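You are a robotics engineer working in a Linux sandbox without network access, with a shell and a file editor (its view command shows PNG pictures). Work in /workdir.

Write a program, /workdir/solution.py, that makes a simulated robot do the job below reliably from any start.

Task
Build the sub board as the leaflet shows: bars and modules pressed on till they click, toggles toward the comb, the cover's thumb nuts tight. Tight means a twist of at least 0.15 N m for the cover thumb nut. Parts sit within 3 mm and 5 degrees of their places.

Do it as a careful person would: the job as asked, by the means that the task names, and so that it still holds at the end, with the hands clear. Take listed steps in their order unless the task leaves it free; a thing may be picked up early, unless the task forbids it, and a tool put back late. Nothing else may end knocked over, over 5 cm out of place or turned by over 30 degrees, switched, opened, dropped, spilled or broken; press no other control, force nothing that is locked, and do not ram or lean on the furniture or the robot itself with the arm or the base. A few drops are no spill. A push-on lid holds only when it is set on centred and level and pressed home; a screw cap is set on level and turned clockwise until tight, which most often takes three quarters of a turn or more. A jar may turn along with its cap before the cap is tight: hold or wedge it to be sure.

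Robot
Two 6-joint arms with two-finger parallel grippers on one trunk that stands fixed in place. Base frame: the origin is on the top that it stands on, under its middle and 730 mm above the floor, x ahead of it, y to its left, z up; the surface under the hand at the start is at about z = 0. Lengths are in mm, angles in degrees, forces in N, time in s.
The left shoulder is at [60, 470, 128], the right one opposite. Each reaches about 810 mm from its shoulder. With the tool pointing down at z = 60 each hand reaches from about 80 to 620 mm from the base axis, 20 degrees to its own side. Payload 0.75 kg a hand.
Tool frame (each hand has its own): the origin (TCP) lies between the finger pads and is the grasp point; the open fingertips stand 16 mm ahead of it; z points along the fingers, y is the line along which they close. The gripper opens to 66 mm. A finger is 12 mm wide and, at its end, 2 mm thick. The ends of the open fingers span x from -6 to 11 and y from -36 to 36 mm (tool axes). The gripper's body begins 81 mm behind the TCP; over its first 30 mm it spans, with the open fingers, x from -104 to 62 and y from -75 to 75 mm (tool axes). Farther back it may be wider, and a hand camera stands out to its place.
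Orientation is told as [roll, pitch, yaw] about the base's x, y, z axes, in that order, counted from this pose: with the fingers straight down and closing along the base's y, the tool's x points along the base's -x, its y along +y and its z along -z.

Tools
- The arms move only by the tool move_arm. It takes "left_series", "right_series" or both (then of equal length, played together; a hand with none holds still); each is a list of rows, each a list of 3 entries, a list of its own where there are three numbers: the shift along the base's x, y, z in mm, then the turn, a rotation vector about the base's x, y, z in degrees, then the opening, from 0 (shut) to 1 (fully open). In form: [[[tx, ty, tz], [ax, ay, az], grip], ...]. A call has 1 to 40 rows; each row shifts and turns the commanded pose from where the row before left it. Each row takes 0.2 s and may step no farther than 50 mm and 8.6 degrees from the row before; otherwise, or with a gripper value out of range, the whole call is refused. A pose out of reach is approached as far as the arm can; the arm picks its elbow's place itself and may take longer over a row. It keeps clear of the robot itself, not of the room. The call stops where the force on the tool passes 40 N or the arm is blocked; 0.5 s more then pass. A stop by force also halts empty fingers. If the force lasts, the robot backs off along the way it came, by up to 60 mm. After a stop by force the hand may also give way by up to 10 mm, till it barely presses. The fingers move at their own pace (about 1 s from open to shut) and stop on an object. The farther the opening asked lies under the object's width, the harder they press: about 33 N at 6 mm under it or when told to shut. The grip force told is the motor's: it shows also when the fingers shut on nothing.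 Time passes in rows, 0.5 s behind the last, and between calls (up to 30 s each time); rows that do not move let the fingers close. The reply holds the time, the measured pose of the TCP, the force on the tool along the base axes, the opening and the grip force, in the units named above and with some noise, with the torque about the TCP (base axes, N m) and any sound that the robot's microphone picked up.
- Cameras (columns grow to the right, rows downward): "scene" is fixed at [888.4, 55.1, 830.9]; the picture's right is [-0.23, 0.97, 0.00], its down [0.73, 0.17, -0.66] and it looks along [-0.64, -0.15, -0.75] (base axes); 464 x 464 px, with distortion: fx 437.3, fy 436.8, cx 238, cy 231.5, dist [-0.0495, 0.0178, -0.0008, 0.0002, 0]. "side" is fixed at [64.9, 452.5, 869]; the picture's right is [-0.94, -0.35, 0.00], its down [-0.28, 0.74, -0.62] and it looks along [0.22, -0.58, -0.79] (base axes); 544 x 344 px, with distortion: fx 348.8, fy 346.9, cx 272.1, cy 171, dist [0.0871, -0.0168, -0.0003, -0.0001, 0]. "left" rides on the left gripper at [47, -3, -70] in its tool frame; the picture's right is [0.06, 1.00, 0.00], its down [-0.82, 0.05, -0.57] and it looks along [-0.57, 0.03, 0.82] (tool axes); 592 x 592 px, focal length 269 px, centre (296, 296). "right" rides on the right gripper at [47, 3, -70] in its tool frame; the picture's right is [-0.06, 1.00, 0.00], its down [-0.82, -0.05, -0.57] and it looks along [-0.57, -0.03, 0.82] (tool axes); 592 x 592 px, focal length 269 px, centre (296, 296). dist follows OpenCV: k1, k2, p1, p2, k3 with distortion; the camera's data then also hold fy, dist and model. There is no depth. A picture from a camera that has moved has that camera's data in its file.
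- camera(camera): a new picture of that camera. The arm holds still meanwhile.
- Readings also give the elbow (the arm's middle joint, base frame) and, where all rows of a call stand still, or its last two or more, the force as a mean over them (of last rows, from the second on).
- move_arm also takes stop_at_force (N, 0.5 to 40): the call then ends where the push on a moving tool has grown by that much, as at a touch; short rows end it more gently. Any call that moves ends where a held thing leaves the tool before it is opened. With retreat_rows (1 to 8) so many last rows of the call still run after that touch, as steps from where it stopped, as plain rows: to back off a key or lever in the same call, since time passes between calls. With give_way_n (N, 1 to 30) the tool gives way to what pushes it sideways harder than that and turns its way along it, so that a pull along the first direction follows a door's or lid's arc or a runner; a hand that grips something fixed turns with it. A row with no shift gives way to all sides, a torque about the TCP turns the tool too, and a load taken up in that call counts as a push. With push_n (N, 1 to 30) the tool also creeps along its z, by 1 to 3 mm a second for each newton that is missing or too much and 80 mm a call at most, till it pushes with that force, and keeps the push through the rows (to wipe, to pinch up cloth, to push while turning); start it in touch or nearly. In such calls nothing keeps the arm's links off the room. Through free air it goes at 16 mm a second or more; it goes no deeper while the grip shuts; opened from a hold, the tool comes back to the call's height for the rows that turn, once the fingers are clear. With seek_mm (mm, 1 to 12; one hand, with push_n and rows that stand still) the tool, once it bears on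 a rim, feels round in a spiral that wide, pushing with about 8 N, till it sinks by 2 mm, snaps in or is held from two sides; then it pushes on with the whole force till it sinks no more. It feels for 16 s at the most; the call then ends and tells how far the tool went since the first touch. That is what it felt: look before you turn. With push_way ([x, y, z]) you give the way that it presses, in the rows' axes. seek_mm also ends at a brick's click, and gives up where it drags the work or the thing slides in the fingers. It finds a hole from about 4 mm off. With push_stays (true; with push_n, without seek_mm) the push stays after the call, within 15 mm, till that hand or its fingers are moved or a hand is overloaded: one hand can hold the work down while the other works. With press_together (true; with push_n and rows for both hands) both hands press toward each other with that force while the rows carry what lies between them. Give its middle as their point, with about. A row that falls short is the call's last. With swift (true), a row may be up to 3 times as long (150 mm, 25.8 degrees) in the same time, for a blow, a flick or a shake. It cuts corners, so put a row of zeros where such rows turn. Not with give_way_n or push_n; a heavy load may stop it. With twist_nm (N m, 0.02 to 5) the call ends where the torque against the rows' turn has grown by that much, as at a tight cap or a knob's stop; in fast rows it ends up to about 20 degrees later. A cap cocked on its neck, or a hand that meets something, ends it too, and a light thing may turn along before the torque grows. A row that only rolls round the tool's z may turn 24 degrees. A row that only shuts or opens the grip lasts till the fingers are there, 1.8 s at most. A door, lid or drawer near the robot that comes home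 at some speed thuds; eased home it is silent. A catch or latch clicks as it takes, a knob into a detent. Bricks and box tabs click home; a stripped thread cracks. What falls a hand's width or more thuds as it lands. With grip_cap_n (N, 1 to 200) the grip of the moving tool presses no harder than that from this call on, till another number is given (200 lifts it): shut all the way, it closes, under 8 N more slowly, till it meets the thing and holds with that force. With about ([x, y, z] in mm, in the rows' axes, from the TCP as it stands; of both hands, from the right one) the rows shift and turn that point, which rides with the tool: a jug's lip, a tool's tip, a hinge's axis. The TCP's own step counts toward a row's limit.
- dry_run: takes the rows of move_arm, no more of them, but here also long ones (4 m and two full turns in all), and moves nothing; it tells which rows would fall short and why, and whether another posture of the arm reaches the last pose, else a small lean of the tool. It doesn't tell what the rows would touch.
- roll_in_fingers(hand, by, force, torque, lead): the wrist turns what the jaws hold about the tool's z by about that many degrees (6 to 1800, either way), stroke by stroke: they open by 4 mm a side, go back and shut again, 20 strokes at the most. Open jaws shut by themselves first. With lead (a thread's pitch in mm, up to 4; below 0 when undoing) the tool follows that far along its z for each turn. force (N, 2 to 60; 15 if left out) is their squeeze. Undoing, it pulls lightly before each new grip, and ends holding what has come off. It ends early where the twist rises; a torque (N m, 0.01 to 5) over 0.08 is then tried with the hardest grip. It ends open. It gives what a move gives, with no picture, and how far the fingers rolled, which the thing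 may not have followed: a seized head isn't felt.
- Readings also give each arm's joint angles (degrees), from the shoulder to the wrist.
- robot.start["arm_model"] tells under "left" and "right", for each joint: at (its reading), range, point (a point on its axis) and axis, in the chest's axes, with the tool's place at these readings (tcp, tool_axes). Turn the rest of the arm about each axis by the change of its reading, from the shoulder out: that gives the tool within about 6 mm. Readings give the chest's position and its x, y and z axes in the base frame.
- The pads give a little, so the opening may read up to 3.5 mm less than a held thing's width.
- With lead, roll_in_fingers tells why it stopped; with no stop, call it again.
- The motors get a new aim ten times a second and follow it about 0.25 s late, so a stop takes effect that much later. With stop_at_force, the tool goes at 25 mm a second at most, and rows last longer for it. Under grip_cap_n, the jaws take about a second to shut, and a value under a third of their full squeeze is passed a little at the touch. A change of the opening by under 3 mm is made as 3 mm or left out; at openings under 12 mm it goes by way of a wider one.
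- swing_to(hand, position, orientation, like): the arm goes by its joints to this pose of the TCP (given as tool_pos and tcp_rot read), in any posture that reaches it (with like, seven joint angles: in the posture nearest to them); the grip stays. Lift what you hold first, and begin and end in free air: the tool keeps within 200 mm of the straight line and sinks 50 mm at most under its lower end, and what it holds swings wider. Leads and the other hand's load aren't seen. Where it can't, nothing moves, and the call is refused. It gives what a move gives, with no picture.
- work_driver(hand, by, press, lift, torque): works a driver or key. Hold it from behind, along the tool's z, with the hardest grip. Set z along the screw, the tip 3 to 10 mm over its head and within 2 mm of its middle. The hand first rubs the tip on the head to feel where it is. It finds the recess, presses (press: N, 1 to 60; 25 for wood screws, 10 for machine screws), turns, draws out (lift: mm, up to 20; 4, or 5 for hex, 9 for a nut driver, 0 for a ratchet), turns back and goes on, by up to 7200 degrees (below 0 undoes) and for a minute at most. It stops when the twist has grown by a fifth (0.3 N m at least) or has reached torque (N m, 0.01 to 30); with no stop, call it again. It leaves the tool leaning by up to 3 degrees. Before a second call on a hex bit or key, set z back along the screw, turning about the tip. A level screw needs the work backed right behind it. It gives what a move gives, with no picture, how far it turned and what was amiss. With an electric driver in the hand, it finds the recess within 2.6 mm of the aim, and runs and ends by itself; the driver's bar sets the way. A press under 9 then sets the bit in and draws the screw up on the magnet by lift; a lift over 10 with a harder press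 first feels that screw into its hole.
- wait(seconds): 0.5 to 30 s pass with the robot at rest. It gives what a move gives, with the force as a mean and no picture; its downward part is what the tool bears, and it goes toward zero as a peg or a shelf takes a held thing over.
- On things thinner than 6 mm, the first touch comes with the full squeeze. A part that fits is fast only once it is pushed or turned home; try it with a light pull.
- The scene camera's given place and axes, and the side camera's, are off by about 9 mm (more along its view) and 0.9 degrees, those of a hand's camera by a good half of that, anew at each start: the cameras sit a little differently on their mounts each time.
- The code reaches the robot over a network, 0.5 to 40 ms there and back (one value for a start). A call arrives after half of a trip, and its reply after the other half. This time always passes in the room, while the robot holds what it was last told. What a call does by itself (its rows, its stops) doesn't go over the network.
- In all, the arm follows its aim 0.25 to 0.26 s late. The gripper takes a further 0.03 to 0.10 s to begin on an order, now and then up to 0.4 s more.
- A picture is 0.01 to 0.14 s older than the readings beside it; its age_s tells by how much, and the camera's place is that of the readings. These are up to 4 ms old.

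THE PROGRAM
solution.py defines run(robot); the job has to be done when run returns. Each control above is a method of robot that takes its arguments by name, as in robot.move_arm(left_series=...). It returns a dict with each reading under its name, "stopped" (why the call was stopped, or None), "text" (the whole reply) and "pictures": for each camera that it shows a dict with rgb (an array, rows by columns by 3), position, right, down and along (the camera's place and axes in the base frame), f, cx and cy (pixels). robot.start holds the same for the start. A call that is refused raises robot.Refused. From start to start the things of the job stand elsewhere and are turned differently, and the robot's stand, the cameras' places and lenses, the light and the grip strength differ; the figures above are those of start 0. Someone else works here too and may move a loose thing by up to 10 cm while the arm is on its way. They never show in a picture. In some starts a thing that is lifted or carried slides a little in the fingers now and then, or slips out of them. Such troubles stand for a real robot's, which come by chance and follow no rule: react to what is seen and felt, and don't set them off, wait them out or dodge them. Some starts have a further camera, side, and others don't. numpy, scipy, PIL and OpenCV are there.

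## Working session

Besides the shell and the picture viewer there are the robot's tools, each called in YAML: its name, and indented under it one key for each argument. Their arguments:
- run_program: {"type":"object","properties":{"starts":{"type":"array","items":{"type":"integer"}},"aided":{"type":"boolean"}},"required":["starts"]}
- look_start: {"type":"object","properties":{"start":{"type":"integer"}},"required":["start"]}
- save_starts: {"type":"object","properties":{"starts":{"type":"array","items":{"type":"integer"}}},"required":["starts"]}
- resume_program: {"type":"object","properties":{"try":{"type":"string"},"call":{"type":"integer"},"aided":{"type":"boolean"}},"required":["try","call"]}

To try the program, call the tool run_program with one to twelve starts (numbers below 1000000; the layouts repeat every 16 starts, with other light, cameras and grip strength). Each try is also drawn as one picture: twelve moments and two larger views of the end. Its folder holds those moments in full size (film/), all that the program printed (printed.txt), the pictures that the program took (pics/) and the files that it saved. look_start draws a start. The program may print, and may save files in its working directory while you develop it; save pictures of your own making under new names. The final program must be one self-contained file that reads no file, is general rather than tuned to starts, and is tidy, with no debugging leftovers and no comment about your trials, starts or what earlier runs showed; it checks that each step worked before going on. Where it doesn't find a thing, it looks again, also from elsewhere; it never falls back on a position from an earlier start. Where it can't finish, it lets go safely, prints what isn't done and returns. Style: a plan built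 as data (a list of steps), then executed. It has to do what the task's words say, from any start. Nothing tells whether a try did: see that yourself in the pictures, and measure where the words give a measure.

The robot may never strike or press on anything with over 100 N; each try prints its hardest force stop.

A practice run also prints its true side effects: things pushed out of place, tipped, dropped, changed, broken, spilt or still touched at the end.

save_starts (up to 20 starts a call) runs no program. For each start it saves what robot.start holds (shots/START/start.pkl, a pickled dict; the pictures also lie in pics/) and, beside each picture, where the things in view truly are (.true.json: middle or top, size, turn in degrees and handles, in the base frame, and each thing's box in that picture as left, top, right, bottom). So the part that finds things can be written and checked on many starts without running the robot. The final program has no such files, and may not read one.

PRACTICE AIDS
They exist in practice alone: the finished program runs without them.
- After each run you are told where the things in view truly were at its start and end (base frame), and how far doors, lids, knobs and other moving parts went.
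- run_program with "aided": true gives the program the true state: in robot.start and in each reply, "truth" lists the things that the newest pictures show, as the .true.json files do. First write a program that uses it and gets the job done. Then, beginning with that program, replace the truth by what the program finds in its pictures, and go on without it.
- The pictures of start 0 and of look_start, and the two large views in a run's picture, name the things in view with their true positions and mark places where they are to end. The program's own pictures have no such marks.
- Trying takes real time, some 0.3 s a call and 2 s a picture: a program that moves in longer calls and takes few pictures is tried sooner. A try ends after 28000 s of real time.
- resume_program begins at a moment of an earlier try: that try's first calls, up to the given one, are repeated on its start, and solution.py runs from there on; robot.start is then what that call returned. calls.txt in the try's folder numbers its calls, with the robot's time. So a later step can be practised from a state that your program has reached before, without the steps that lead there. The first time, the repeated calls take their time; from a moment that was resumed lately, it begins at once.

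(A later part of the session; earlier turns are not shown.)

```bash
cd /workdir/dev; cat src/70_job.py; cat src/40_arm.py
```

```text
# ----------------------------------------------------------------------------------------------
# The job, as the leaflet shows it
# ----------------------------------------------------------------------------------------------
MODULES = [('main switch', 2, 'red', ()), ('earth leakage breaker', 2, 'black', (-9,)),
           ('twenty five amp breaker', 1, 'yellow', (0,)), ('first twenty amp breaker', 1, 'blue', (0,)),
           ('second twenty amp breaker', 1, 'blue', (0,)), ('ten amp breaker', 1, 'orange', (0,)),
           ('six amp breaker', 1, 'green', (0,)), ('blank module', 1, None, ())]
PATIENCE = 9000
module = functools.cache(module)


def make_parts():
    parts = [Part(name, module(*looks), (x, y, BOARD_TOP)) for (name, *looks), (x, y, _) in zip(MODULES, MODULE_NESTS)]
    parts += [Part('sub board cover', cover(), (408, -373, BOARD_TOP)), Part('earth bar', bar('green')),
              Part('neutral bar', bar('blue')), Part('comb busbar', comb())]
    kind = entry()
    parts += [Part(f'cable entry {k}', kind) for k in range(3)]
    kind = nut()
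    parts += [Part(f'cover thumb nut {k}', kind) for k in range(2)]
    return parts


Step = namedtuple('Step', 'action name goal seating screws', defaults=[None, False])


def choose(bench, step, barred):
    """The first leg for the part that the step calls for, or for another part that is in its way."""
    for part in bench.parts:
        if part.frame is None and part.last_seen is not None and not bench.seek(part):
            part.last_seen = None
    parts = [part for part in bench.parts if step.name in part.name and not part.seat]
    if all(part.frame is None for part in parts) and not bench.seek(parts[0]):
        raise Trouble('it is nowhere to be seen')
    arms = list(bench.arms.values())
    routes = [(*plan_route(part, step, arms, bench.relief(part), barred), part)
              for part in parts if part.frame is not None]
    leg, cost, part = min(routes, key=lambda route: route[1])
    if cost > 6 * LEG_COST:
        others = [other for other in bench.parts if other.frame is not None and not other.seat and other is not part]
        for other in sorted(others, key=lambda other: np.linalg.norm(other.middle() - part.middle()))[:3]:
            clearing, effort = plan_route(other, None, arms, bench.relief(other), barred)
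            if effort + plan_route(part, step, arms, bench.relief(part, other), barred)[1] < cost:
                return clearing
    if leg is None:
        part.lose(part.middle())
        raise Mishap('there is no way to take hold of it')
    return leg


def detour(bench, leg, step):
    """A leg that sets the held part down at some other place, or else where it came from."""
    other = plan_route(leg.part, step, list(bench.arms.values()), bench.relief(), held=leg)[0]
    return other or leg._replace(target=leg.origin, final=False)


def confirm_seat(bench, leg, fast):
    """Looks whether the part that has been let go sits in its place, from more sides where it seems not to.

    A part that is fast is not torn out again for a near miss."""
    arm, part, middle = leg.arm, leg.part, pose(leg.part.shape.middle)
    arm.set_opening(FULL_OPENING)
    views, scene, seated = [bench.look(arm)], bench.bodies(part) + [bench.table], part.moved(leg.target)
    for _ in range(3):
        views += bench.look_at(arm, seated.middle(), 110 + part.shape.radius, earlier=[view.frame for view in views])
        near, far = (fit_body(views, seated, scene, spread, search, 3, True)
                     for spread, search in ((doubt((0.3, 0.5, 0.3), 0.5), 0), (doubt(2.5, 4), 1500)))
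        part.frame, fit = far if far[1].score > near[1].score + 0.08 else near
        miss = offset(part.frame @ middle, leg.target @ middle)
        dbg('RESULT', part.name, near[1].score, far[1].score, offset(far[0] @ middle, leg.target @ middle), truth_of(part.name))
        tilt = angle(part.frame[:3, 2], Z) / 2 if part.kind.twins is ANY_WAY else np.linalg.norm(miss[3:])
        distance = np.linalg.norm([*miss[:2], max(miss[2], 0)]) if fit.score > 0.18 else np.inf
        if distance < 3 and tilt < 5:
            break
    else:
        if not fast or distance > 8:
            raise Mishap('it does not sit in its place')
        print(f'The {part.name} is fast, but seems to sit {distance:.0f} mm and {tilt:.0f} degrees off its place.')
    part.seat = leg


def put_in(bench, step):
    """Brings a part to its seat, by way of as many set-downs and new tries as it takes."""
    barred, leg, reason = [], None, 'it would not come to its place'
    for _ in range(20):
        if max(arm.reply['time'] for arm in bench.arms.values()) > PATIENCE:
            raise Trouble('it takes too long')
        try:
            if leg is not None and leg.arm.held is not None:
                leg = detour(bench, leg, step)
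                dbg('DETOUR', leg.target[:3, 3])
            else:
                leg = choose(bench, step, barred)
                dbg('LEG', leg.part.name, leg.arm.side, carry(leg.square, (PAD_X, 0, TIP - PAD_DEPTH)), leg.final, leg.origin[:3, 3], leg.target[:3, 3], angle((leg.origin @ leg.grasp)[:3, 2], -Z))
                barred.append((leg.arm.side, leg.origin @ leg.grasp))
                if not approach(bench, leg):
                    barred.pop()
                    continue
                pick(bench, leg)
                barred.pop()
            if not leg.final:
                set_down(bench, leg.arm, leg.target)
                continue
            seat(bench, leg.arm, leg.target, step.seating)
            if step.screws:
                return confirm_seat(bench, leg, tighten(leg.arm, leg.target))
            let_go(bench, leg.arm)
            return confirm_seat(bench, leg, step.seating.clicks)
        except Mishap as mishap:
            dbg('MISHAP', step.name, mishap)
            reason = mishap
    raise Trouble(reason)


def snug_up(bench, step):
    """Tries a nut again that the other may have eased."""
    leg = min((part.seat for part in bench.parts if part.seat), key=lambda leg: np.linalg.norm((leg.target - step.goal)[:3, 3]))
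    bench.use(leg.arm)
    for _ in range(2):
        with contextlib.suppress(Mishap):
            bench.travel(leg.arm, shifted(about_nut(step.goal), 35 * Z))
            bench.look(leg.arm)
            if tighten(leg.arm, step.goal):
                return
    raise Trouble('the nut does not get tight')


def make_plan():
    plan = [Step(put_in, 'cable entry', pose((376.6, CASE_Y + y, z)), Seating(30, WALL_TOP - z, WALL_TOP - z - 5, 0, 0, 10, False, 0))
            for y, z in ((55, 23.6), (0, 26.4), (-55, 23.6))]
    plan += [Step(put_in, name, pose((CASE_X + 60, CASE_Y + y, FLOOR)), Seating(12, 4.6, 3.2, 0, 1, 32, True, 0))
             for name, y in (('earth bar', 43), ('neutral bar', -43))]
    edge = CASE_Y + 5 * SLOT
    for name, poles, colour, _ in MODULES:
        goal = pose((CASE_X, edge - SLOT * poles / 2, MODULE_FOOT))
        seating = Seating(80, 5.2 if colour else 19.1, 4.8, -5 if colour and poles == 1 else -3 * bool(colour), 0, 32, True, 0)
        plan.append(Step(put_in, name.replace('first ', '').replace('second ', ''), goal, seating))
        edge -= SLOT * poles
    plan.append(Step(put_in, 'comb busbar', pose((253.5, CASE_Y - SLOT, 60.7)), Seating(42, 9.8, 6, 0, 1, 12, False, 1)))
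    plan.append(Step(put_in, 'sub board cover', pose((CASE_X, CASE_Y, 48)), Seating(56, 10, 2.8, 0, 1, 8, False, 0)))
    plan += [Step(put_in, 'cover thumb nut', pose((*stud, 92)), Seating(14, 5.5, 4.7, 0, 0, 3.5, False, 0), True) for stud in STUDS]
    plan += [Step(snug_up, 'last turn of a thumb nut', pose((*stud, 92))) for stud in STUDS]
    return plan


def clear_hands(bench):
    """Sets down whatever is still held, and takes both hands away."""
    for arm in sorted(bench.arms.values(), key=lambda arm: arm.parked):
        with contextlib.suppress(Mishap):
            if arm.held is not None:
                lowest = carry(arm.tool() @ arm.in_hand, arm.held.shape.points)
                arm.move(shifted(arm.tool(), -bench.relief().gap(lowest, 0) * Z), 8, touch=True)
                let_go(bench, arm)
            bench.park(arm)


def run(robot):
    bench, plan = Bench(robot, make_parts()), make_plan()
    try:
        bench.survey()
        while plan:
            plan[0].action(bench, plan[0])
            checkpoint(bench, plan[0])
            plan.pop(0)
    except (Trouble, Mishap, robot.Refused) as trouble:
        print(f'Not done: {", ".join(step.name for step in plan)}. Stopped at the first of them: {trouble}.')
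    clear_hands(bench)
# ----------------------------------------------------------------------------------------------
# An arm: its kinematics, what its camera has taught about them, and its moves
# ----------------------------------------------------------------------------------------------
UPPER_ARM, CRANK, FOREARM, WRIST_TO_TOOL, LONGEST_REACH = 305.94, 11.31, 300.0, 199.7, 590.0
JOINT_LOW, JOINT_HIGH = np.array([-150, -95, 10, -150, 8, -172]), np.array([150, 68, 174, 150, 123, 172])
FINGERS_DOWN = np.diag([-1.0, 1.0, -1.0])
STILL = np.array([0.05, 0.2, 0.12, 0.08, 0.08, 0.08])
YIELD = np.array([0.2, 0.2, 0.2, 0.35, 0.35, 0.35])
SETTLED = np.array([1, 1, 0.6, 0.6, 0.6, 0.6])


def hinge(axis, degrees):
    cos, sin = np.cos(degrees * RAD), np.sin(degrees * RAD)
    i, j = (axis + 1) % 3, (axis + 2) % 3
    axes = np.zeros(np.shape(degrees) + (3, 3))
    axes[..., axis, axis], axes[..., i, i], axes[..., j, j], axes[..., j, i], axes[..., i, j] = 1, cos, cos, sin, -sin
    return axes


def linkage(shoulder, joints):
    """The tool's frame, the elbow, the wrist, and the axes of the six joints."""
    q = np.moveaxis(joints, -1, 0)
    turret = hinge(2, q[0])
    elbow = shoulder + UPPER_ARM * (turret @ hinge(1, q[1] + CRANK))[..., 2]
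    fore = turret @ hinge(1, q[1] + q[2]) @ hinge(2, q[3])
    wrist = elbow + FOREARM * fore[..., 2]
    hand = fore @ hinge(1, q[4]) @ hinge(2, q[5])
    axes = [turret[..., 2], turret[..., 1], turret[..., 1], fore[..., 2], fore[..., 1], hand[..., 2]]
    return pose(wrist + WRIST_TO_TOOL * hand[..., 2], hand), elbow, wrist, axes


def solve_joints(shoulder, frames):
    """The joints, elbow up, that put the tool at these frames or as near as the arm stretches."""
    axes = frames[..., :3, :3]
    wrist = frames[..., :3, 3] - WRIST_TO_TOOL * axes[..., 2] - shoulder
    out = np.hypot(wrist[..., 0], wrist[..., 1])
    cos = (out ** 2 + wrist[..., 2] ** 2 - UPPER_ARM ** 2 - FOREARM ** 2) / (2 * UPPER_ARM * FOREARM)
    bend = np.arccos(np.clip(cos, -1, 1))
    lean = np.arctan2(out, wrist[..., 2]) - np.arctan2(FOREARM * np.sin(bend), UPPER_ARM + FOREARM * np.cos(bend))
    turret = np.arctan2(wrist[..., 1], wrist[..., 0])
    rest = np.swapaxes(hinge(2, turret / RAD) @ hinge(1, (lean + bend) / RAD), -1, -2) @ axes
    return np.stack([turret, lean - CRANK * RAD, bend + CRANK * RAD, np.arctan2(rest[..., 1, 2], rest[..., 0, 2]),
                     np.arccos(np.clip(rest[..., 2, 2], -1, 1)), np.arctan2(rest[..., 2, 1], -rest[..., 2, 0])],
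                    axis=-1) / RAD


def joint_room(joints):
    """Degrees between the joints and their nearest limit; a stretched elbow counts as one."""
    room = np.minimum(joints - JOINT_LOW, JOINT_HIGH - joints).min(-1)
    return np.minimum(room, joints[..., 2] - 33)


def gravity_load(shoulder, joints):
    """The torque of the arm's own weight on each joint, in N m."""
    tool, elbow, wrist, axes = linkage(shoulder, joints)
    weights = [(1, 7.8, shoulder + 0.75 * (elbow - shoulder)), (2, 7.3, elbow + 0.62 * (wrist - elbow)),
               (5, 9.5, carry(tool, (-7, 0, -102)))]
    return np.array([sum(weight * np.cross(Z, place - pivot) @ axis for last, weight, place in weights if j <= last)
                     for j, (pivot, axis) in enumerate(zip([shoulder, shoulder, elbow] + [wrist] * 3, axes))]) / 1000


class Calibration:
    """A Kalman filter for where the tool truly is in the kit's frame, given the joint readings."""
    OFFSET, SAG, BASE, TOOL, LOCAL = (slice(6 * i, 6 * i + 6) for i in range(5))
    LOCAL_DOUBT = np.array([0.8, 0.8, 1.0, 0.25, 0.25, 0.2])
    USUAL_LOAD = np.array([0, 6, 4, 0, 0, 0])

    def __init__(self, shoulder, base):
        self.shoulder, self.base = shoulder, base
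        self.state = np.zeros(30)
        self.spread = np.diag(np.r_[1, 0.7, 0.7, 3.2, 2.5, 1.5, 0, 0.1, 0.3, 1, 1, 0, 7, 7, 5, 0.3, 0.3, 0.6,
                                    1, 1, 2, 0.3, 0.3, 0.5, self.LOCAL_DOUBT] ** 2)

    def base_frame(self, state=None):
        return nudged(self.base, (self.state if state is None else state)[self.BASE])

    def tool(self, joints, state=None):
        state = self.state if state is None else state
        load = gravity_load(self.shoulder, joints) - self.USUAL_LOAD
        read = linkage(self.shoulder, joints + state[self.OFFSET] + state[self.SAG] * load)[0]
        return nudged(self.base_frame(state) @ read @ nudged(pose(), state[self.TOOL]), state[self.LOCAL])

    def rough_joints(self, frames):
        read = inverse(self.base_frame()) @ frames @ inverse(nudged(pose(), self.state[self.TOOL]))
        return solve_joints(self.shoulder, read) - self.state[self.OFFSET]

    def rough_linkage(self, joints):
        tool, elbow, wrist, _ = linkage(self.shoulder, joints + self.state[self.OFFSET])
        base = self.base_frame()
        return base @ tool @ nudged(pose(), self.state[self.TOOL]), carry(base, elbow), carry(base, wrist)

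    def joints(self, frame):
        joints = wanted = self.rough_joints(frame)
        for _ in range(3):
            joints = joints + wrapped(wanted - self.rough_joints(self.tool(joints)))
        return joints

    def travelled(self, degrees):
        keep = np.ones(30)
        keep[self.LOCAL] = np.exp(-np.linalg.norm(degrees) / 60)
        self.state *= keep
        self.spread *= np.outer(keep, keep)
        self.spread[self.LOCAL, self.LOCAL] += np.diag((1 - keep[self.LOCAL] ** 2) * self.LOCAL_DOUBT ** 2)

    def loosen(self, shift):
        """Allows for a board that has slid on the table."""
        self.spread[self.BASE, self.BASE] += doubt((shift, shift, 0), (0, 0, shift / 8))

    def predict(self, joints, mount):
        """The camera's frame, how it follows the state, and its doubt."""
        camera = self.tool(joints) @ mount
        rates = np.array([offset(self.tool(joints, self.state + 0.01 * e) @ mount, camera) for e in np.eye(30)]).T
        rates *= 100
        return camera, rates, rates @ self.spread @ rates.T + doubt(0.25, 0.08)

    def correct(self, rates, before, step, after):
        gain = self.spread @ rates.T @ np.linalg.inv(before)
        self.state += gain @ step
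        self.spread += gain @ (after - before) @ gain.T


class Lag:
    """Learns by how much each joint trails its command: a bias, sag under load, and friction."""

    def __init__(self):
        self.state = np.array([[0, 0, 0.06], [0.2, -0.17, 0.7], [0, -0.1, 0.4], [0, -0.3, 0.17], [0, -0.3, 0.23],
                               [0, 0, 0.12]])
        self.spread = np.array([np.diag([0.5, 0.3 if j > 2 else 0.05, 0.1 + 0.3 * self.state[j, 2]]) ** 2
                                for j in range(6)])

    def expect(self, load, way):
        return (self.state * np.c_[np.ones(6), load, way]).sum(1)

    def learn(self, load, way, lag, moved, noise):
        terms = np.c_[np.ones(6), load, way]
        for j in np.flatnonzero(moved):
            gain = self.spread[j] @ terms[j] / (terms[j] @ self.spread[j] @ terms[j] + noise ** 2)
            self.state[j] += gain * (lag[j] - self.state[j] @ terms[j])
            self.spread[j] -= np.outer(gain, terms[j] @ self.spread[j])

    def forget(self, degrees):
        self.spread[:, 0, 0] += degrees ** 2


def eased(frames, step):
    """The frames of rows that follow a path with a gentle start and end, at most step mm apart."""
    shifts = np.linalg.norm(np.diff(frames[:, :3, 3], axis=0), axis=1)
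    turns = np.linalg.norm(rotvec(frames[1:, :3, :3] @ np.swapaxes(frames[:-1, :3, :3], 1, 2)), axis=1)
    way = np.r_[0, np.cumsum(np.maximum(shifts / step, turns / min(7.5, step / 3)) + 1e-9)]
    count = 1
    while True:
        pace = np.minimum(0.4 * np.minimum(np.arange(1, count + 1), np.arange(count, 0, -1)), 1)
        if pace.sum() >= way[-1]:
            break
        count += 1
    places = np.interp(np.cumsum(pace) / pace.sum() * way[-1], way, np.arange(len(way)))
    index = np.minimum(places.astype(int), len(frames) - 2)
    return [nudged(frames[i], (p - i) * offset(frames[i + 1], frames[i])) for i, p in zip(index, places)]


class Arm:
    def __init__(self, robot, side, base):
        self.robot, self.side = robot, side
        self.shoulder = np.array([60, 470 if side == 'left' else -470, 127.9])
        self.calibration, self.lag = Calibration(self.shoulder, base), Lag()
        self.mount = nominal_mount(side)
        self.grip, self.way, self.parked = 1.0, np.zeros(6), False
        self.held, self.in_hand, self.anchor, self.clicked = None, None, None, False
        self.read(robot.start)
        self.assume_command()

    def read(self, reply):
        side = self.side
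        axes = Rotation.from_euler('xyz', reply[side + '_tcp_rot'], degrees=True).as_matrix() @ FINGERS_DOWN
        self.reply, self.reading = reply, pose(reply[side + '_tool_pos'], axes)
        self.joints = solve_joints(self.shoulder, self.reading)
        self.opening, self.force = reply[side + '_opening'], np.array(reply[side + '_ft_force'])
        self.twist = -axes[:, 2] @ reply[side + '_wrist_torque']

    def assume_command(self):
        """Guesses the command from the readings, where it is not known."""
        lag = self.lag.expect(gravity_load(self.shoulder, self.joints), self.way)
        self.command, self.guessing = linkage(self.shoulder, self.joints + lag)[0], True

    def restate_command(self):
        """Tells the robot the command outright, so that it is known again. For use in free air."""
        self.assume_command()
        angles = Rotation.from_matrix(self.command[:3, :3] @ FINGERS_DOWN).as_euler('xyz', degrees=True)
        try:
            self.call('swing_to', hand=self.side, position=self.command[:3, 3].tolist(), orientation=angles.tolist(),
                      like=list(self.reply[self.side + '_joint angles']))
            self.guessing = bool(self.reply['stopped'])
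        except self.robot.Refused:
            self.lag.forget(0.5)

    def tool(self):
        return self.calibration.tool(self.joints)

    def call(self, control, **arguments):
        before = self.joints
        self.read(getattr(self.robot, control)(**arguments))
        self.calibration.travelled(self.joints - before)
        self.parked = False
        self.clicked |= 'snap' in self.reply['text'] or 'click' in self.reply['text']
        return self.reply

    def play(self, frames):
        """Commands these frames, one a row. Tells whether the arm got through them."""
        for first in range(0, len(frames), 40):
            rows = []
            for frame in frames[first:first + 40]:
                step = offset(frame, self.command)
                rows.append([step[:3].tolist(), step[3:].tolist(), self.grip])
                self.command = frame
            reply = self.call('move_arm', **{self.side + '_series': rows})
            if reply['stopped']:
                self.command = self.reading
                self.lag.forget(0.3)
                return False
            if 'out of reach' in reply['text']:
                self.assume_command()
                return False
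        return True

    def follow(self, legs, step=40, touch=False):
        """Moves along legs, each an array of joint angles, and allows for the joints' lag."""
        frames, before, command = [], self.joints, self.command
        for leg in legs:
            last = leg[-1] - leg[-min(len(leg), 5)]
            moving = (np.abs(last) > 0.3) | (np.abs(leg[-1] - leg[0]) > STILL)
            self.way = np.where(moving, np.sign(last), self.way)
            lead = self.lag.expect(gravity_load(self.shoulder, leg[-1]), self.way)
            old_lead = wrapped(solve_joints(self.shoulder, command) - leg[0])
            share = np.minimum(np.linspace(0, 3, len(leg)), 1)[:, None]
            path = linkage(self.shoulder, leg + old_lead + share * (lead - old_lead))[0]
            frames += eased(path, step)
            command = path[-1]
        through = self.play(frames)
        if through and not touch:
            self.lag.forget(min(0.2, 0.02 + np.abs(self.joints - before).max() / 100))
            self.learn(moving, 0.15 if step < 20 else 0.4)
        return through

    def commanded(self):
        return self.joints + wrapped(solve_joints(self.shoulder, self.command) - self.joints)

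    def learn(self, moved, noise):
        self.lag.learn(gravity_load(self.shoulder, self.joints), self.way, self.commanded() - self.joints, moved, noise)

    def straight(self, start, goal):
        """The joint angles of a straight way from the joint angles start to the tool frame goal."""
        end = self.calibration.joints(goal)
        path = solve_joints(self.shoulder, line(*linkage(self.shoulder, np.array([start, end]))[0], 16))
        return np.unwrap(np.vstack([start, path[1:]]), period=360, axis=0)

    def reaches(self, frames):
        return joint_room(self.calibration.rough_joints(frames)) > -3

    def move(self, goal, step=12, touch=False):
        return self.reaches(goal) and self.follow([self.straight(self.joints, goal)], step, touch)

    def miss(self, goal, point=(0, 0, TIP)):
        """The step that would bring this point of the tool to where it lies at goal."""
        return offset(goal @ pose(point), self.tool() @ pose(point))

    def settle(self, goal, tolerance, tries, point=(0, 0, TIP)):
        for _ in range(tries):
            if np.abs(self.miss(goal, point) * SETTLED).max() < tolerance:
                return
            if not self.move(goal, 10):
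                return

    def rates(self, point):
        """How this point of the tool shifts and turns with a degree of each joint."""
        here = self.tool() @ pose(point)
        return np.array([offset(self.calibration.tool(self.joints + 0.1 * e) @ pose(point), here) for e in np.eye(6)]).T * 10

    def bear(self, goal, point, newtons, steer=0.8):
        """Bears down by so much more, and steers the point of the tool sideways toward where it lies at goal."""
        rates, miss = self.rates(point), self.miss(goal, point)
        miss[2] = 0
        change = steer * np.linalg.solve(rates, miss) - YIELD * rates[2] / RAD / 1000 * newtons
        return self.turn_joints(np.array([change / 2, change]))

    def turn_joints(self, changes):
        """Adds these changes, one a row, to the joint angles now commanded."""
        return self.play(linkage(self.shoulder, self.commanded() + changes)[0])

    def wiggle(self, reach, twist):
        """Takes the fingertips round a spiral with the joints that move most freely, while the others bear down."""
        row = np.arange(1, 37)
        size, phase = np.minimum(0.25 + 0.75 * row / 30, (36 - row) / 4), row * np.pi / 4
        changes = np.zeros((36, 6))
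        changes[:, 0] = reach * np.sin(phase) / np.linalg.norm((self.reading[:3, 3] - self.shoulder)[:2]) / RAD
        changes[:, 4] = 0.8 * reach * np.cos(phase) / (WRIST_TO_TOOL + TIP) / RAD
        changes[:, 5] = twist * np.sin(0.62 * phase)
        return self.turn_joints(size[:, None] * changes)

    def roll(self, degrees):
        """Turns the last joint alone."""
        return self.turn_joints(np.linspace(0, degrees, int(abs(degrees) / 8.1) + 2)[1:, None] * np.eye(6)[5])

    def set_opening(self, width):
        self.grip = float(np.clip(width / FULL_OPENING, 0, 1))
        parked = self.parked
        self.play([self.command])
        self.parked = parked

    def picture(self):
        """A new view, placed by the kinematics alone."""
        return self.view_of(self.robot.camera(camera=self.side)['pictures'][self.side])

    def view_of(self, picture):
        fingers = np.split(carry(inverse(self.mount), both_fingers(FINGER_HULL, self.opening)), 2)
        return View(picture, self.tool() @ self.mount, [ConvexHull(finger).equations for finger in fingers])

    def locate(self, view, marks, scene):
        """Corrects the view's place, and the calibration, by the marks. Gives the fit."""
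        camera, rates, spread = self.calibration.predict(self.joints, self.mount)
        rough = np.trace(spread[:3, :3]) > 25
        view.frame = camera
        fit = fit_camera(view, marks, scene, spread, 8000 if rough else 600, 5 if rough else 2)
        if fit.score > (0.5 if rough else 0.4) and fit.support > (150 if rough else 25):
            self.calibration.correct(rates, spread, offset(view.frame, camera), fit.spread)
            view.located = True
        else:
            view.frame = camera
        return fit

    def find_mount(self, views):
        """Finds how the camera sits on the gripper, from the fingers in views of known opening."""
        def measure(frame, wide):
            groups = []
            for view, opening in views:
                view.frame = frame
                groups.append(finger_edges(view, opening))
            return measure_edges(groups, wide, -1)

        start = nominal_mount(self.side)
        self.mount, fit = fit_frame(start, doubt((3, 3, 7), 0.45, start[:3, :3]), measure, 8000, 5)
        return fit.score


def nominal_mount(side):
    sign = 1 if side == 'right' else -1
    along = unit((-0.572, -0.035 * sign, 0.82))
    down = unit(np.cross(along, (-0.06 * sign, 1, 0)))
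    return pose((47.4, 3 * sign, -70), np.c_[np.cross(down, along), down, along])


def finger_edges(view, opening):
    points, ahead, weight = [], [], []
    for first, second, start, end, count, worth in FINGER_LINES:
        a, b = FINGER_CORNERS[first], FINGER_CORNERS[second]
        points.append(a + np.linspace(start, end, count)[:, None] * (b - a))
        ahead.append(points[-1] + unit(b - a))
        weight += [worth] * count
    points, ahead = both_fingers(np.vstack(points), opening), both_fingers(np.vstack(ahead), opening)
    seen = view.inside(view.project(points)[0], 4)
    edges = Edges(points[seen], (ahead - points)[seen], np.zeros(seen.sum(), int), np.zeros((seen.sum(), 3)),
                  np.tile(weight, 2)[seen])
    return view, edges.points, edges.tangents, edges, view.eye
```

```bash
cd /workdir/dev; ls ../runs | tail -15; cat sm.py; python3 sm.py $(ls ../runs | grep '^022_') 2>&1 | cut -c1-220 | head -120
```

```text
021_start12
021_start13
021_start15
021_start2
021_start7
022_start1008
022_start1009
022_start1011
022_start1012
022_start1014
022_start1016
022_start1017
022_start1019
022_start1020
022_start1022
# sm.py run... : one line per step
import sys,re
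for d in sys.argv[1:]:
    print('==',d); last=0; c={}
    for l in open(f'/workdir/runs/{d}/log.txt'):
        l=re.sub(r'\s+',' ',re.sub(r'np.float\d*','',l)); m=re.match(r'\[(\d+)\] ?(\S+)',l)
        if not m: continue
        k=m[2]; c[k]=c.get(k,0)+1
        if k=='RESULT': res=l[l.index('RESULT')+7:]
        if k=='CHECKPOINT' and 'survey' not in l:
            n=int(m[1]); res=re.sub(r'\.0\b','',res)
            tr=re.findall(r'\((?:\[)?(-?\d+), (-?\d+), (-?\d+)\]?, (-?\d+), (\d+)\)',res)
            print('%4d L%d s%d w%d M%d k%d'%(n-last,c.get('LEG',0),c.get('lined',0),c.get('wiggled',0),c.get('MISHAP',0),c.get('stroke',0)),res[:res.rindex(' [(')] if ' [(' in res else res,' '.join(','.join(t) for t in tr)); last=n; c={}
== 022_start1008
  53 L1 s1 w0 M0 k0 cable entry 1 0.59 0.59 [-0.29 -0.34 0.3 -0.68 -0.49 -0.06] []  
  27 L1 s1 w0 M0 k0 cable entry 2 0.52 0.55 [-0.4 -0.35 1.07 -0.56 -1.25 0.07] []  
  28 L1 s1 w0 M0 k0 cable entry 0 0.53 0.52 [ 0.05 -0.17 0.62 0.32 0.45 0.1 ] []  
  86 L4 s1 w0 M0 k0 earth bar 0.57 0.58 [-0.45 0.15 0.14 -0.21 1.15 0.19] []  
  66 L3 s1 w0 M0 k0 neutral bar 0.59 0.60 [-0.53 -0.17 -0.1 0.15 2.13 0.4 ] []  
  70 L3 s1 w0 M0 k0 main switch 0.70 0.71 [-0.22 0.39 0.11 -0.46 -0.3 0.17] []  
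  50 L2 s1 w0 M0 k0 earth leakage breaker 0.75 0.75 [-0.01 -0.13 -0.18 0.06 0.13 -0.04] []  
  54 L2 s1 w0 M0 k0 twenty five amp breaker 0.75 0.75 [ 0.02 -0.11 0.02 0.35 0.09 0.01] []  
  51 L2 s1 w0 M0 k0 second twenty amp breaker 0.75 0.75 [-0.16 0.05 0.25 -0.06 -0.16 -0.03] []  
  52 L2 s1 w0 M0 k0 first twenty amp breaker 0.73 0.73 [ 0.13 0.23 0.22 -0.31 0.13 -0.04] []  
  50 L2 s1 w0 M0 k0 ten amp breaker 0.74 0.74 [ 0.04 0.03 -0.07 0.26 -0.01 -0.03] []  
  54 L2 s1 w0 M0 k0 six amp breaker 0.74 0.74 [ 0.13 -0.26 0.05 0.76 0.18 -0.08] []  
  54 L2 s1 w0 M0 k0 blank module 0.68 0.69 [-0.2 0.09 0.22 -0.1 -0.01 0.03] []  
  30 L1 s1 w0 M0 k0 comb busbar 0.27 0.33 [-0.84 -0.71 0.1 -1.29 0.07 -0.38] []  
  29 L1 s1 w0 M0 k0 sub board cover 0.61 0.63 [-0.5 -0.29 0.4 -0.02 -1.01 -0.14] []  
 203 L1 s1 w0 M0 k8 cover thumb nut 0 0.55 0.73 [-0.26 -0.11 -2.9 -0.72 -0.09 -0. ] []  
 226 L3 s1 w0 M0 k8 cover thumb nut 1 0.64 0.77 [ 0.34 0.16 -2.14 -0.31 0.26 -0. ] []  
  20 L0 s0 w0 M0 k1 cover thumb nut 1 0.64 0.77 [ 0.34 0.16 -2.14 -0.31 0.26 -0. ] []  
  13 L0 s0 w0 M0 k1 cover thumb nut 1 0.64 0.77 [ 0.34 0.16 -2.14 -0.31 0.26 -0. ] []  
== 022_start1009
  51 L1 s1 w1 M0 k0 cable entry 0 0.65 0.66 [-0.65 -0.46 -0.42 0.15 -0.19 -0.07] []  
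  30 L1 s1 w0 M0 k0 cable entry 1 0.63 0.68 [-0.58 -0.23 1.08 0.07 -0.9 0.17] []  
  32 L1 s1 w0 M0 k0 cable entry 2 0.54 0.55 [-0.53 -0.28 0.35 -0.57 0.98 0.71] []  
  29 L1 s1 w0 M0 k0 earth bar 0.71 0.71 [-0.15 0.11 -0.07 -0.02 0.36 0.14] []  
  68 L3 s1 w0 M0 k0 neutral bar 0.64 0.65 [-0.61 -0.49 0.55 -1.41 2.94 0.09] []  
  55 L2 s1 w0 M0 k0 main switch 0.61 0.60 [-0.12 0.43 -0.34 -0.03 0.3 -0. ] []  
  56 L2 s1 w0 M0 k0 earth leakage breaker 0.76 0.77 [ 0.1 -0.21 -0.09 0.53 0.04 -0.02] []  
  48 L2 s1 w0 M0 k0 twenty five amp breaker 0.78 0.78 [-0. 0.08 0.25 0.12 -0.17 0.08] []  
  51 L2 s1 w0 M0 k0 second twenty amp breaker 0.77 0.78 [0.01 0.03 0.06 0.12 0.12 0.04] []  
  50 L2 s1 w0 M0 k0 first twenty amp breaker 0.76 0.76 [ 0.15 0.21 0.14 -0.1 0.11 0.09] []  
  52 L2 s1 w0 M0 k0 ten amp breaker 0.78 0.79 [ 0.17 -0.2 0. 0.53 0.07 0.02] []  
  52 L2 s1 w0 M0 k0 six amp breaker 0.78 0.78 [ 0.02 0.08 -0.01 0.25 0.05 0.07] []  
  56 L2 s1 w0 M0 k0 blank module 0.71 0.74 [-0.13 -0.03 -0.6 0.54 -0.3 0.21] []  
  29 L1 s1 w0 M0 k0 comb busbar 0.42 0.47 [-0.44 -0.12 0.66 -0.1 -1.04 -0.41] []  
  31 L1 s1 w0 M0 k0 sub board cover 0.64 0.66 [-0.28 0.34 0.14 -0.35 -0.98 -0.35] []  
 202 L1 s1 w0 M0 k8 cover thumb nut 0 0.67 0.77 [ 0.21 0.03 -1.86 -0.65 -0.47 -0. ] []  
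 194 L1 s1 w0 M0 k8 cover thumb nut 1 0.67 0.76 [ 0.23 0.02 -1.73 -0.38 0.25 -0. ] []  
  13 L0 s0 w0 M0 k1 cover thumb nut 1 0.67 0.76 [ 0.23 0.02 -1.73 -0.38 0.25 -0. ] []  
  15 L0 s0 w0 M0 k1 cover thumb nut 1 0.67 0.76 [ 0.23 0.02 -1.73 -0.38 0.25 -0. ] []  
== 022_start1011
  51 L1 s1 w0 M0 k0 cable entry 0 0.55 0.56 [-0.22 -0.24 0.36 -1.15 -0.37 -0.07] []  
  27 L1 s1 w1 M0 k0 cable entry 2 0.50 0.55 [-0.33 -0.25 1.26 0.06 -1.55 0.27] []  
  57 L3 s1 w0 M1 k0 cable entry 1 0.55 0.52 [ 0.16 0.36 -0.08 -0.59 2.18 0.28] []  
  85 L4 s1 w1 M0 k0 earth bar 0.54 0.53 [-0.34 -0.04 0.17 -0.2 0.67 -0.25] []  
  33 L1 s1 w0 M0 k0 neutral bar 0.54 0.55 [-0.68 -0.3 0.09 -0.54 2.58 0.07] []  
  56 L2 s1 w0 M0 k0 main switch 0.67 0.68 [-0.01 -0.03 -0.42 -0.12 -0.12 0.12] []  
  55 L2 s1 w0 M0 k0 earth leakage breaker 0.70 0.70 [ 0.24 -0.75 -0.23 -0.19 0.5 0.14] []  
  51 L2 s1 w0 M0 k0 twenty five amp breaker 0.74 0.74 [0.42 0.04 0.08 0.08 0.17 0.05] []  
  48 L2 s1 w0 M0 k0 second twenty amp breaker 0.72 0.72 [ 0.17 -0.05 0.18 0.22 -0.01 0.06] []  
  52 L2 s1 w0 M0 k0 first twenty amp breaker 0.70 0.71 [ 0.09 -0. 0.4 0.16 -0.48 0. ] []  
  48 L2 s1 w0 M0 k0 ten amp breaker 0.69 0.69 [ 0.24 0.23 0.17 -0. -0.08 -0.01] []  
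  56 L2 s1 w0 M0 k0 six amp breaker 0.73 0.73 [ 0. -0.31 -0.03 0.81 0.15 -0.08] []  
  54 L2 s1 w0 M0 k0 blank module 0.66 0.66 [ 0.12 0.03 0.57 -0.1 -0.08 0.1 ] []  
  33 L1 s1 w0 M0 k0 comb busbar 0.35 0.36 [ 0.04 -0.19 0.66 -0.7 -0.19 -0.04] []  
  34 L1 s1 w0 M0 k0 sub board cover 0.55 0.57 [ 0.3 -0.78 0.73 -0.27 -0.96 0.21] []  
 211 L1 s1 w1 M0 k8 cover thumb nut 0 0.54 0.71 [ 0.06 0.25 -2.87 -0.37 -0.46 0. ] []  
 187 L1 s1 w0 M0 k8 cover thumb nut 1 0.67 0.74 [ 0.56 0.64 -1.51 -0.45 0.84 0. ] []  
  18 L0 s0 w0 M0 k1 cover thumb nut 1 0.67 0.74 [ 0.56 0.64 -1.51 -0.45 0.84 0. ] []  
  15 L0 s0 w0 M0 k1 cover thumb nut 1 0.67 0.74 [ 0.56 0.64 -1.51 -0.45 0.84 0. ] []  
== 022_start1012
  53 L1 s1 w1 M0 k0 cable entry 2 0.60 0.61 [-0.33 -0.77 -0.21 0.33 -0.51 -0.21] []  
  28 L1 s1 w0 M0 k0 cable entry 1 0.54 0.57 [-0.31 -0.09 0.67 0.39 -0.83 0.11] []  
  47 L2 s1 w0 M0 k0 cable entry 0 0.51 0.59 [-0.14 0.11 -0.46 -1.2 2.46 0.36] []  
  83 L4 s1 w0 M0 k0 earth bar 0.57 0.58 [-0.46 0.01 0.09 0.21 1.87 -0.31] []  
  86 L4 s1 w0 M0 k0 neutral bar 0.54 0.56 [-0.76 -0.07 0.16 0.62 3.09 0.12] []  
  88 L5 s1 w0 M1 k0 main switch 0.71 0.71 [-0.07 -0.02 -0.19 -0.15 -0.3 0.01] []  
  58 L2 s1 w0 M0 k0 earth leakage breaker 0.74 0.75 [ 0.11 0.16 -0.13 0.01 -0.06 0.07] []  
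  50 L2 s1 w0 M0 k0 twenty five amp breaker 0.73 0.73 [ 0.29 0.19 -0.08 -0.21 0.06 -0.01] []  
  53 L2 s1 w0 M0 k0 second twenty amp breaker 0.76 0.76 [ 0.14 -0.21 0.05 0.4 0.03 -0.06] []  
  49 L2 s1 w0 M0 k0 first twenty amp breaker 0.77 0.77 [ 0.27 0.3 0.01 -0.4 0.04 0.01] []  
  54 L2 s1 w2 M0 k0 ten amp breaker 0.76 0.76 [ 0.36 0.51 0.05 -0.51 0.35 0.03] []  
  55 L2 s1 w0 M0 k0 six amp breaker 0.75 0.76 [ 0.12 -0.44 -0.07 0.99 0.22 -0.09] []  
  76 L3 s1 w0 M1 k0 blank module 0.70 0.73 [ 0.23 -0.64 -0.19 1.01 0.02 -0.03] []  
  27 L1 s1 w0 M0 k0 comb busbar 0.31 0.37 [-0.26 1.24 1.29 -0.77 -0.77 -0.16] []  
  32 L1 s1 w0 M0 k0 sub board cover 0.59 0.60 [-0.39 -0.24 -0.25 -0.11 -0.93 0.08] []  
 221 L1 s1 w0 M0 k9 cover thumb nut 0 0.46 0.71 [-0.21 -0.34 -3.46 -0.81 -0.08 -0. ] []  
 196 L1 s2 w1 M0 k8 cover thumb nut 1 0.69 0.77 [ 0.68 -0.41 -1.63 -0.05 0.63 -0. ] []  
  15 L0 s0 w0 M0 k1 cover thumb nut 1 0.69 0.77 [ 0.68 -0.41 -1.63 -0.05 0.63 -0. ] []  
  16 L0 s0 w0 M0 k1 cover thumb nut 1 0.69 0.77 [ 0.68 -0.41 -1.63 -0.05 0.63 -0. ] []  
== 022_start1014
  56 L1 s1 w0 M0 k0 cable entry 2 0.67 0.69 [ 0.19 -0.25 0.09 0.09 0.08 0.6 ] []  
  27 L1 s1 w0 M0 k0 cable entry 0 0.58 0.67 [-0.18 -0.22 0.22 0.17 -2.72 0.03] []  
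  79 L4 s1 w0 M2 k0 cable entry 1 0.58 0.58 [-0.46 0.12 1. -0.5 -0.02 0.28] []  
  70 L3 s1 w0 M0 k0 earth bar 0.65 0.65 [-0.02 -0.07 0.31 -0.23 -0.12 0.14] []  
  65 L3 s1 w0 M0 k0 neutral bar 0.62 0.64 [-0.71 -0.25 0.45 -0.81 3.32 -0.16] []  
  69 L3 s1 w0 M0 k0 main switch 0.70 0.70 [ 0. 0.33 -0.11 -0.13 0.06 -0.26] []  
  59 L2 s1 w0 M2 k0 earth leakage breaker 0.67 0.67 [-0.11 0.04 -0.03 0.06 -0.24 0.14] []  
 126 L6 s1 w0 M2 k0 twenty five amp breaker 0.78 0.78 [ 0.35 -0.17 0.02 0.61 0.45 0.03] []  
  54 L2 s1 w0 M0 k0 second twenty amp breaker 0.72 0.73 [-0.03 -0.07 0.79 0.4 0.09 -0.06] []  
  59 L2 s1 w0 M0 k0 first twenty amp breaker 0.76 0.76 [-0.04 0.15 -0.18 0.05 -0.08 0.05] []  
  56 L2 s1 w0 M0 k0 ten amp breaker 0.78 0.78 [-0.4 0.09 -0.03 0.2 0.04 -0.04] []  
  57 L2 s1 w0 M0 k0 six amp breaker 0.77 0.80 [ 0.12 -0.13 0.98 0.44 -0.11 -0. ] []  
  50 L2 s1 w0 M0 k0 blank module 0.71 0.72 [-0.5 0.23 -0.14 -0.17 -0.19 0.08] []  
  31 L1 s1 w0 M0 k0 comb busbar 0.33 0.33 [-0.24 0.9 0.61 0.56 -0.25 0.01] []  
  29 L1 s1 w0 M0 k0 sub board cover 0.65 0.65 [-0.25 -0.62 -0.07 -0.12 -1. 0.05] []  
 216 L1 s1 w1 M0 k8 cover thumb nut 1 0.44 0.65 [-0.13 0.6 -2.91 -0.18 -1.18 0. ] []  
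 258 L4 s1 w0 M0 k8 cover thumb nut 0 0.59 0.77 [-0.06 0.49 -2.46 -0.5 0.04 -0. ] []  
  19 L0 s0 w0 M0 k1 cover thumb nut 0 0.59 0.77 [-0.06 0.49 -2.46 -0.5 0.04 -0. ] []  
  14 L0 s0 w0 M0 k1 cover thumb nut 0 0.59 0.77 [-0.06 0.49 -2.46 -0.5 0.04 -0. ] []  
== 022_start1016
  53 L1 s1 w0 M0 k0 cable entry 2 0.60 0.60 [ 0.25 0.35 -0.08 -0.28 -0.34 0. ] []  
  31 L1 s1 w0 M0 k0 cable entry 1 0.49 0.53 [-0.37 0.11 0.42 -0.83 -1.64 0.13] []  
  74 L6 s1 w0 M4 k0 cable entry 0 0.53 0.55 [0.16 0.1 0.31 0.16 1.37 0.15] []  
  28 L1 s1 w0 M0 k0 earth bar 0.54 0.55 [-0.47 -0.04 0.29 -0.01 1.52 0.04] []  
 147 L5 s1 w0 M2 k0 neutral bar 0.52 0.55 [-0.86 -0.28 0.27 -0.48 3.42 0.21] []  
  56 L2 s1 w1 M0 k0 main switch 0.52 0.52 [ 0.01 0.85 -0.55 -0.1 0.28 -0.28] []  
  53 L2 s1 w0 M0 k0 earth leakage breaker 0.59 0.59 [ 0.17 0.2 -0.32 0.28 0.1 -0.23] []  
  51 L2 s1 w0 M0 k0 twenty five amp breaker 0.72 0.72 [ 0.13 -0.1 -0.16 0.31 0.23 -0.02] []  
  48 L2 s1 w0 M0 k0 second twenty amp breaker 0.73 0.74 [ 0.09 -0.52 0.89 0.82 -0.14 -0.02] []  
  47 L2 s1 w0 M0 k0 first twenty amp breaker 0.73 0.73 [-0.1 -0. 0.2 -0.18 -0.02 0.05] []  
  49 L2 s1 w0 M0 k0 ten amp breaker 0.70 0.70 [ 0.45 -0.1 -0.27 0.21 0.24 0. ] []  
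  52 L2 s1 w0 M0 k0 six amp breaker 0.70 0.70 [ 0.2 -0.04 -0.12 0.34 -0.03 0.03] []  
  54 L2 s1 w0 M0 k0 blank module 0.66 0.68 [-0.07 -0.37 -0.59 0.62 0.14 0.16] []  
  28 L1 s1 w0 M0 k0 comb busbar 0.25 0.30 [-0.31 1.16 -0.07 1.23 1.1 0.71] []  
  33 L1 s1 w0 M0 k0 sub board cover 0.55 0.56 [-0.34 -0.5 -0.18 0.09 -0.85 0.1 ] []  
 210 L1 s1 w0 M0 k8 cover thumb nut 0 0.51 0.72 [-0.04 -0.23 -3.32 -0.67 -0.98 -0. ] []  
 209 L2 s1 w0 M0 k8 cover thumb nut 1 0.58 0.72 [ 0.37 0.02 -2.19 -0.27 2.33 -0. ] []  
  12 L0 s0 w0 M0 k1 cover thumb nut 1 0.58 0.72 [ 0.37 0.02 -2.19 -0.27 2.33 -0. ] []  
  15 L0 s0 w0 M0 k1 cover thumb nut 1 0.58 0.72 [ 0.37 0.02 -2.19 -0.27 2.33 -0. ] []  
```

```bash
cd /workdir/dev; cat z4.py; cat debug.py hooks.py; grep -n "HAND_BALLS\|ARM_FOOT" src/*.py; sed -n '/^HAND_BALLS/,/^$/p' src/*.py
```

```text
# guard events: the pose at which the robot's body was met, and my model's room there
from lib import *
class A: pass
def rd(r,side): return pose(r[side+'_tool_pos'],Rotation.from_euler('xyz',r[side+'_tcp_rot'],degrees=True).as_matrix()@FINGERS_DOWN)
seen=[]
for d in sys.argv[1:]:
    R=replay(d); C={c[0]:c for c in pickle.load(open(f'/workdir/runs/{d}/cmds.pkl','rb'))}
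    for i,(name,kw,r) in enumerate(R):
        if name!='move_arm' or "robot's body" not in r['text']: continue
        side='left' if 'left_series' in kw else 'right'; a=A(); a.shoulder=np.array([60,470 if side=='left' else -470,127.9]); a.calibration=Calibration(a.shoulder,pose())
        m=re.search(r'row (\d+): the arm would',r['text']); rows=kw[side+'_series']; cmd=C[i][2]
        k=int(m[1]) if m else int(re.search(r'in row (\d+)',r['text'])[1])
        fr=[cmd]
        for t,w,g in rows[::-1]: fr.append(nudged(fr[-1],-np.r_[t,w]))
        fr=np.array(fr[::-1]); t=rd(r,side); q=solve_joints(a.shoulder,t); op=r[side+'_opening']
        if any(np.abs(q-s).max()<4 for s in seen): continue
        seen.append(q)
        print(d[4:],i,'row %d/%d'%(k,len(rows)),'at',t[:3,3].round(),'q',q.round(),'op %.0f'%op,'foot here %.0f row %.0f end %.0f'%tuple(foot_room(a,np.array([t,fr[k],fr[-1]]),op)),'trunk %.0f'%trunk_room(a,t[None])[0],'end',fr[-1][:3,3].round(),solve_joints(a.shoulder,fr[-1]).round(), '' if m else 'BLOCKED')

# ======================= DEV ONLY =======================
import pickle, traceback, time
np.set_printoptions(precision=2, suppress=True, linewidth=200)
class Recorder:
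    def __init__(s, robot):
        s._r = robot; s.start = robot.start; s.Refused = robot.Refused; s.log = [('start', {}, s._pack(robot.start))]
    def _pack(s, r):
        r = dict(r); r['pictures'] = {k: dict(p, rgb=cv2.imencode('.jpg', np.asarray(p['rgb']), [1, 98, cv2.IMWRITE_JPEG_SAMPLING_FACTOR, cv2.IMWRITE_JPEG_SAMPLING_FACTOR_444])[1]) for k, p in r.get('pictures', {}).items()}
        return r
    def __getattr__(s, name):
        def f(**kw):
            r = getattr(s._r, name)(**kw); s.log.append((name, kw, s._pack(r))); return r
        return f
REC = None
_LOG = []
def dbg(*a):
    _LOG.append(f'[{len(REC.log) - 1 if REC else 0}] ' + ' '.join(f'{x:.2f}' if isinstance(x, (float, np.floating)) else str(x) for x in a))
def run(robot):
    global REC
    REC = Recorder(robot); t = time.process_time()
    try: main(REC)
    except Exception: dbg(traceback.format_exc()); print(traceback.format_exc()[-600:])
    finally:
        dbg('cpu', time.process_time() - t); finish()
        pickle.dump(REC.log, open('replay.pkl', 'wb')); open('log.txt', 'w').write('\n'.join(_LOG) + '\n')
def said(r): return [l for l in r['text'].splitlines() if not l.startswith(('left_','right_','chest','time','left joints','right joints'))]
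def truth_of(name): return [(*map(int,t['centre']),int(t['yaw']),t['tilt']) for t in REC.log[-1][2].get('truth',[]) if t['name'] in name and 195<t['centre'][0]<385 and -260<t['centre'][1]<70]
VIEWS=[]
_look=Bench.look
def _look2(b,arm):
    v=_look(b,arm); VIEWS.append((arm.held and arm.held.name,len(REC.log)-1,arm.side,v.frame,v.blinds,{p.name:p.frame for p in b.parts},arm.mount,v.located))
    if not v.located: dbg('NOT LOCATED')
    return v
Bench.look=_look2
_call=Arm.call
def _call2(a,control,**kw):
    r=_call(a,control,**kw); t=[l for l in said(r) if not l.startswith('stops so far')]
    if t and t!=['heard: snap'] and control!='roll_in_fingers': dbg('SAID',t)
    CMDS.append((len(REC.log)-1,a.side,a.command,a.joints,a.guessing))
    return r
Arm.call=_call2; CMDS=[]
STATES=[]
def checkpoint(b,step):
    STATES.append((len(REC.log)-1,step.name,pickle.dumps(({p.name:(p.frame,bool(p.seat),p.last_seen) for p in b.parts},{s:(a.calibration.__dict__,a.lag.__dict__,{k:v for k,v in a.__dict__.items() if k not in('robot','calibration','lag','reply','held')}) for s,a in b.arms.items()},b.stand.frame))))
    dbg('CHECKPOINT',step.name)
def finish():
    pickle.dump(VIEWS,open('views.pkl','wb')); pickle.dump(STATES,open('states.pkl','wb')); pickle.dump(CMDS,open('cmds.pkl','wb'))

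_survey=Bench.survey
def _survey2(b):
    _survey(b); dbg('SURVEY missing',[p.name for p in b.parts if p.frame is None]); checkpoint(b,Step(None,'survey',None))
Bench.survey=_survey2

PATIENCE=3600
src/20_shapes.py:189:HAND_BALLS = np.array([(0, side * y, side * share, z, radius) for side in (1, -1)
src/20_shapes.py:192:ARM_FOOT = box((-53.5, 38.5), 52, (0, 44.5), 'dark')
src/50_plan.py:73:    balls = carry_all(tools, HAND_BALLS[:, [0, 1, 3]]) - arm.shoulder * (1, 1, 0)
src/50_plan.py:74:    balls += tools[:, None, :3, 1] * (np.reshape(openings, (-1, 1)) * HAND_BALLS[:, 2])[..., None]
src/50_plan.py:75:    return (np.linalg.norm(balls - np.clip(balls, ARM_FOOT.low, ARM_FOOT.high), axis=2) - HAND_BALLS[:, 4]).min(1)
HAND_BALLS = np.array([(0, side * y, side * share, z, radius) for side in (1, -1)
                       for y, share, z, radius in ((0.5, 0.5, 0, 84.5), (9, 0.41, -52.5, 105))]
                      + [(-8, 0, 0, -170, 175), (-60, 0, 0, -107, 95.5)])
ARM_FOOT = box((-53.5, 38.5), 52, (0, 44.5), 'dark')
# ----------------------------------------------------------------------------------------------
# Pictures, and fitting shapes to their edges
# ----------------------------------------------------------------------------------------------
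class View:
    """A picture, its camera's frame, and the fingers that stand in front of it."""
```

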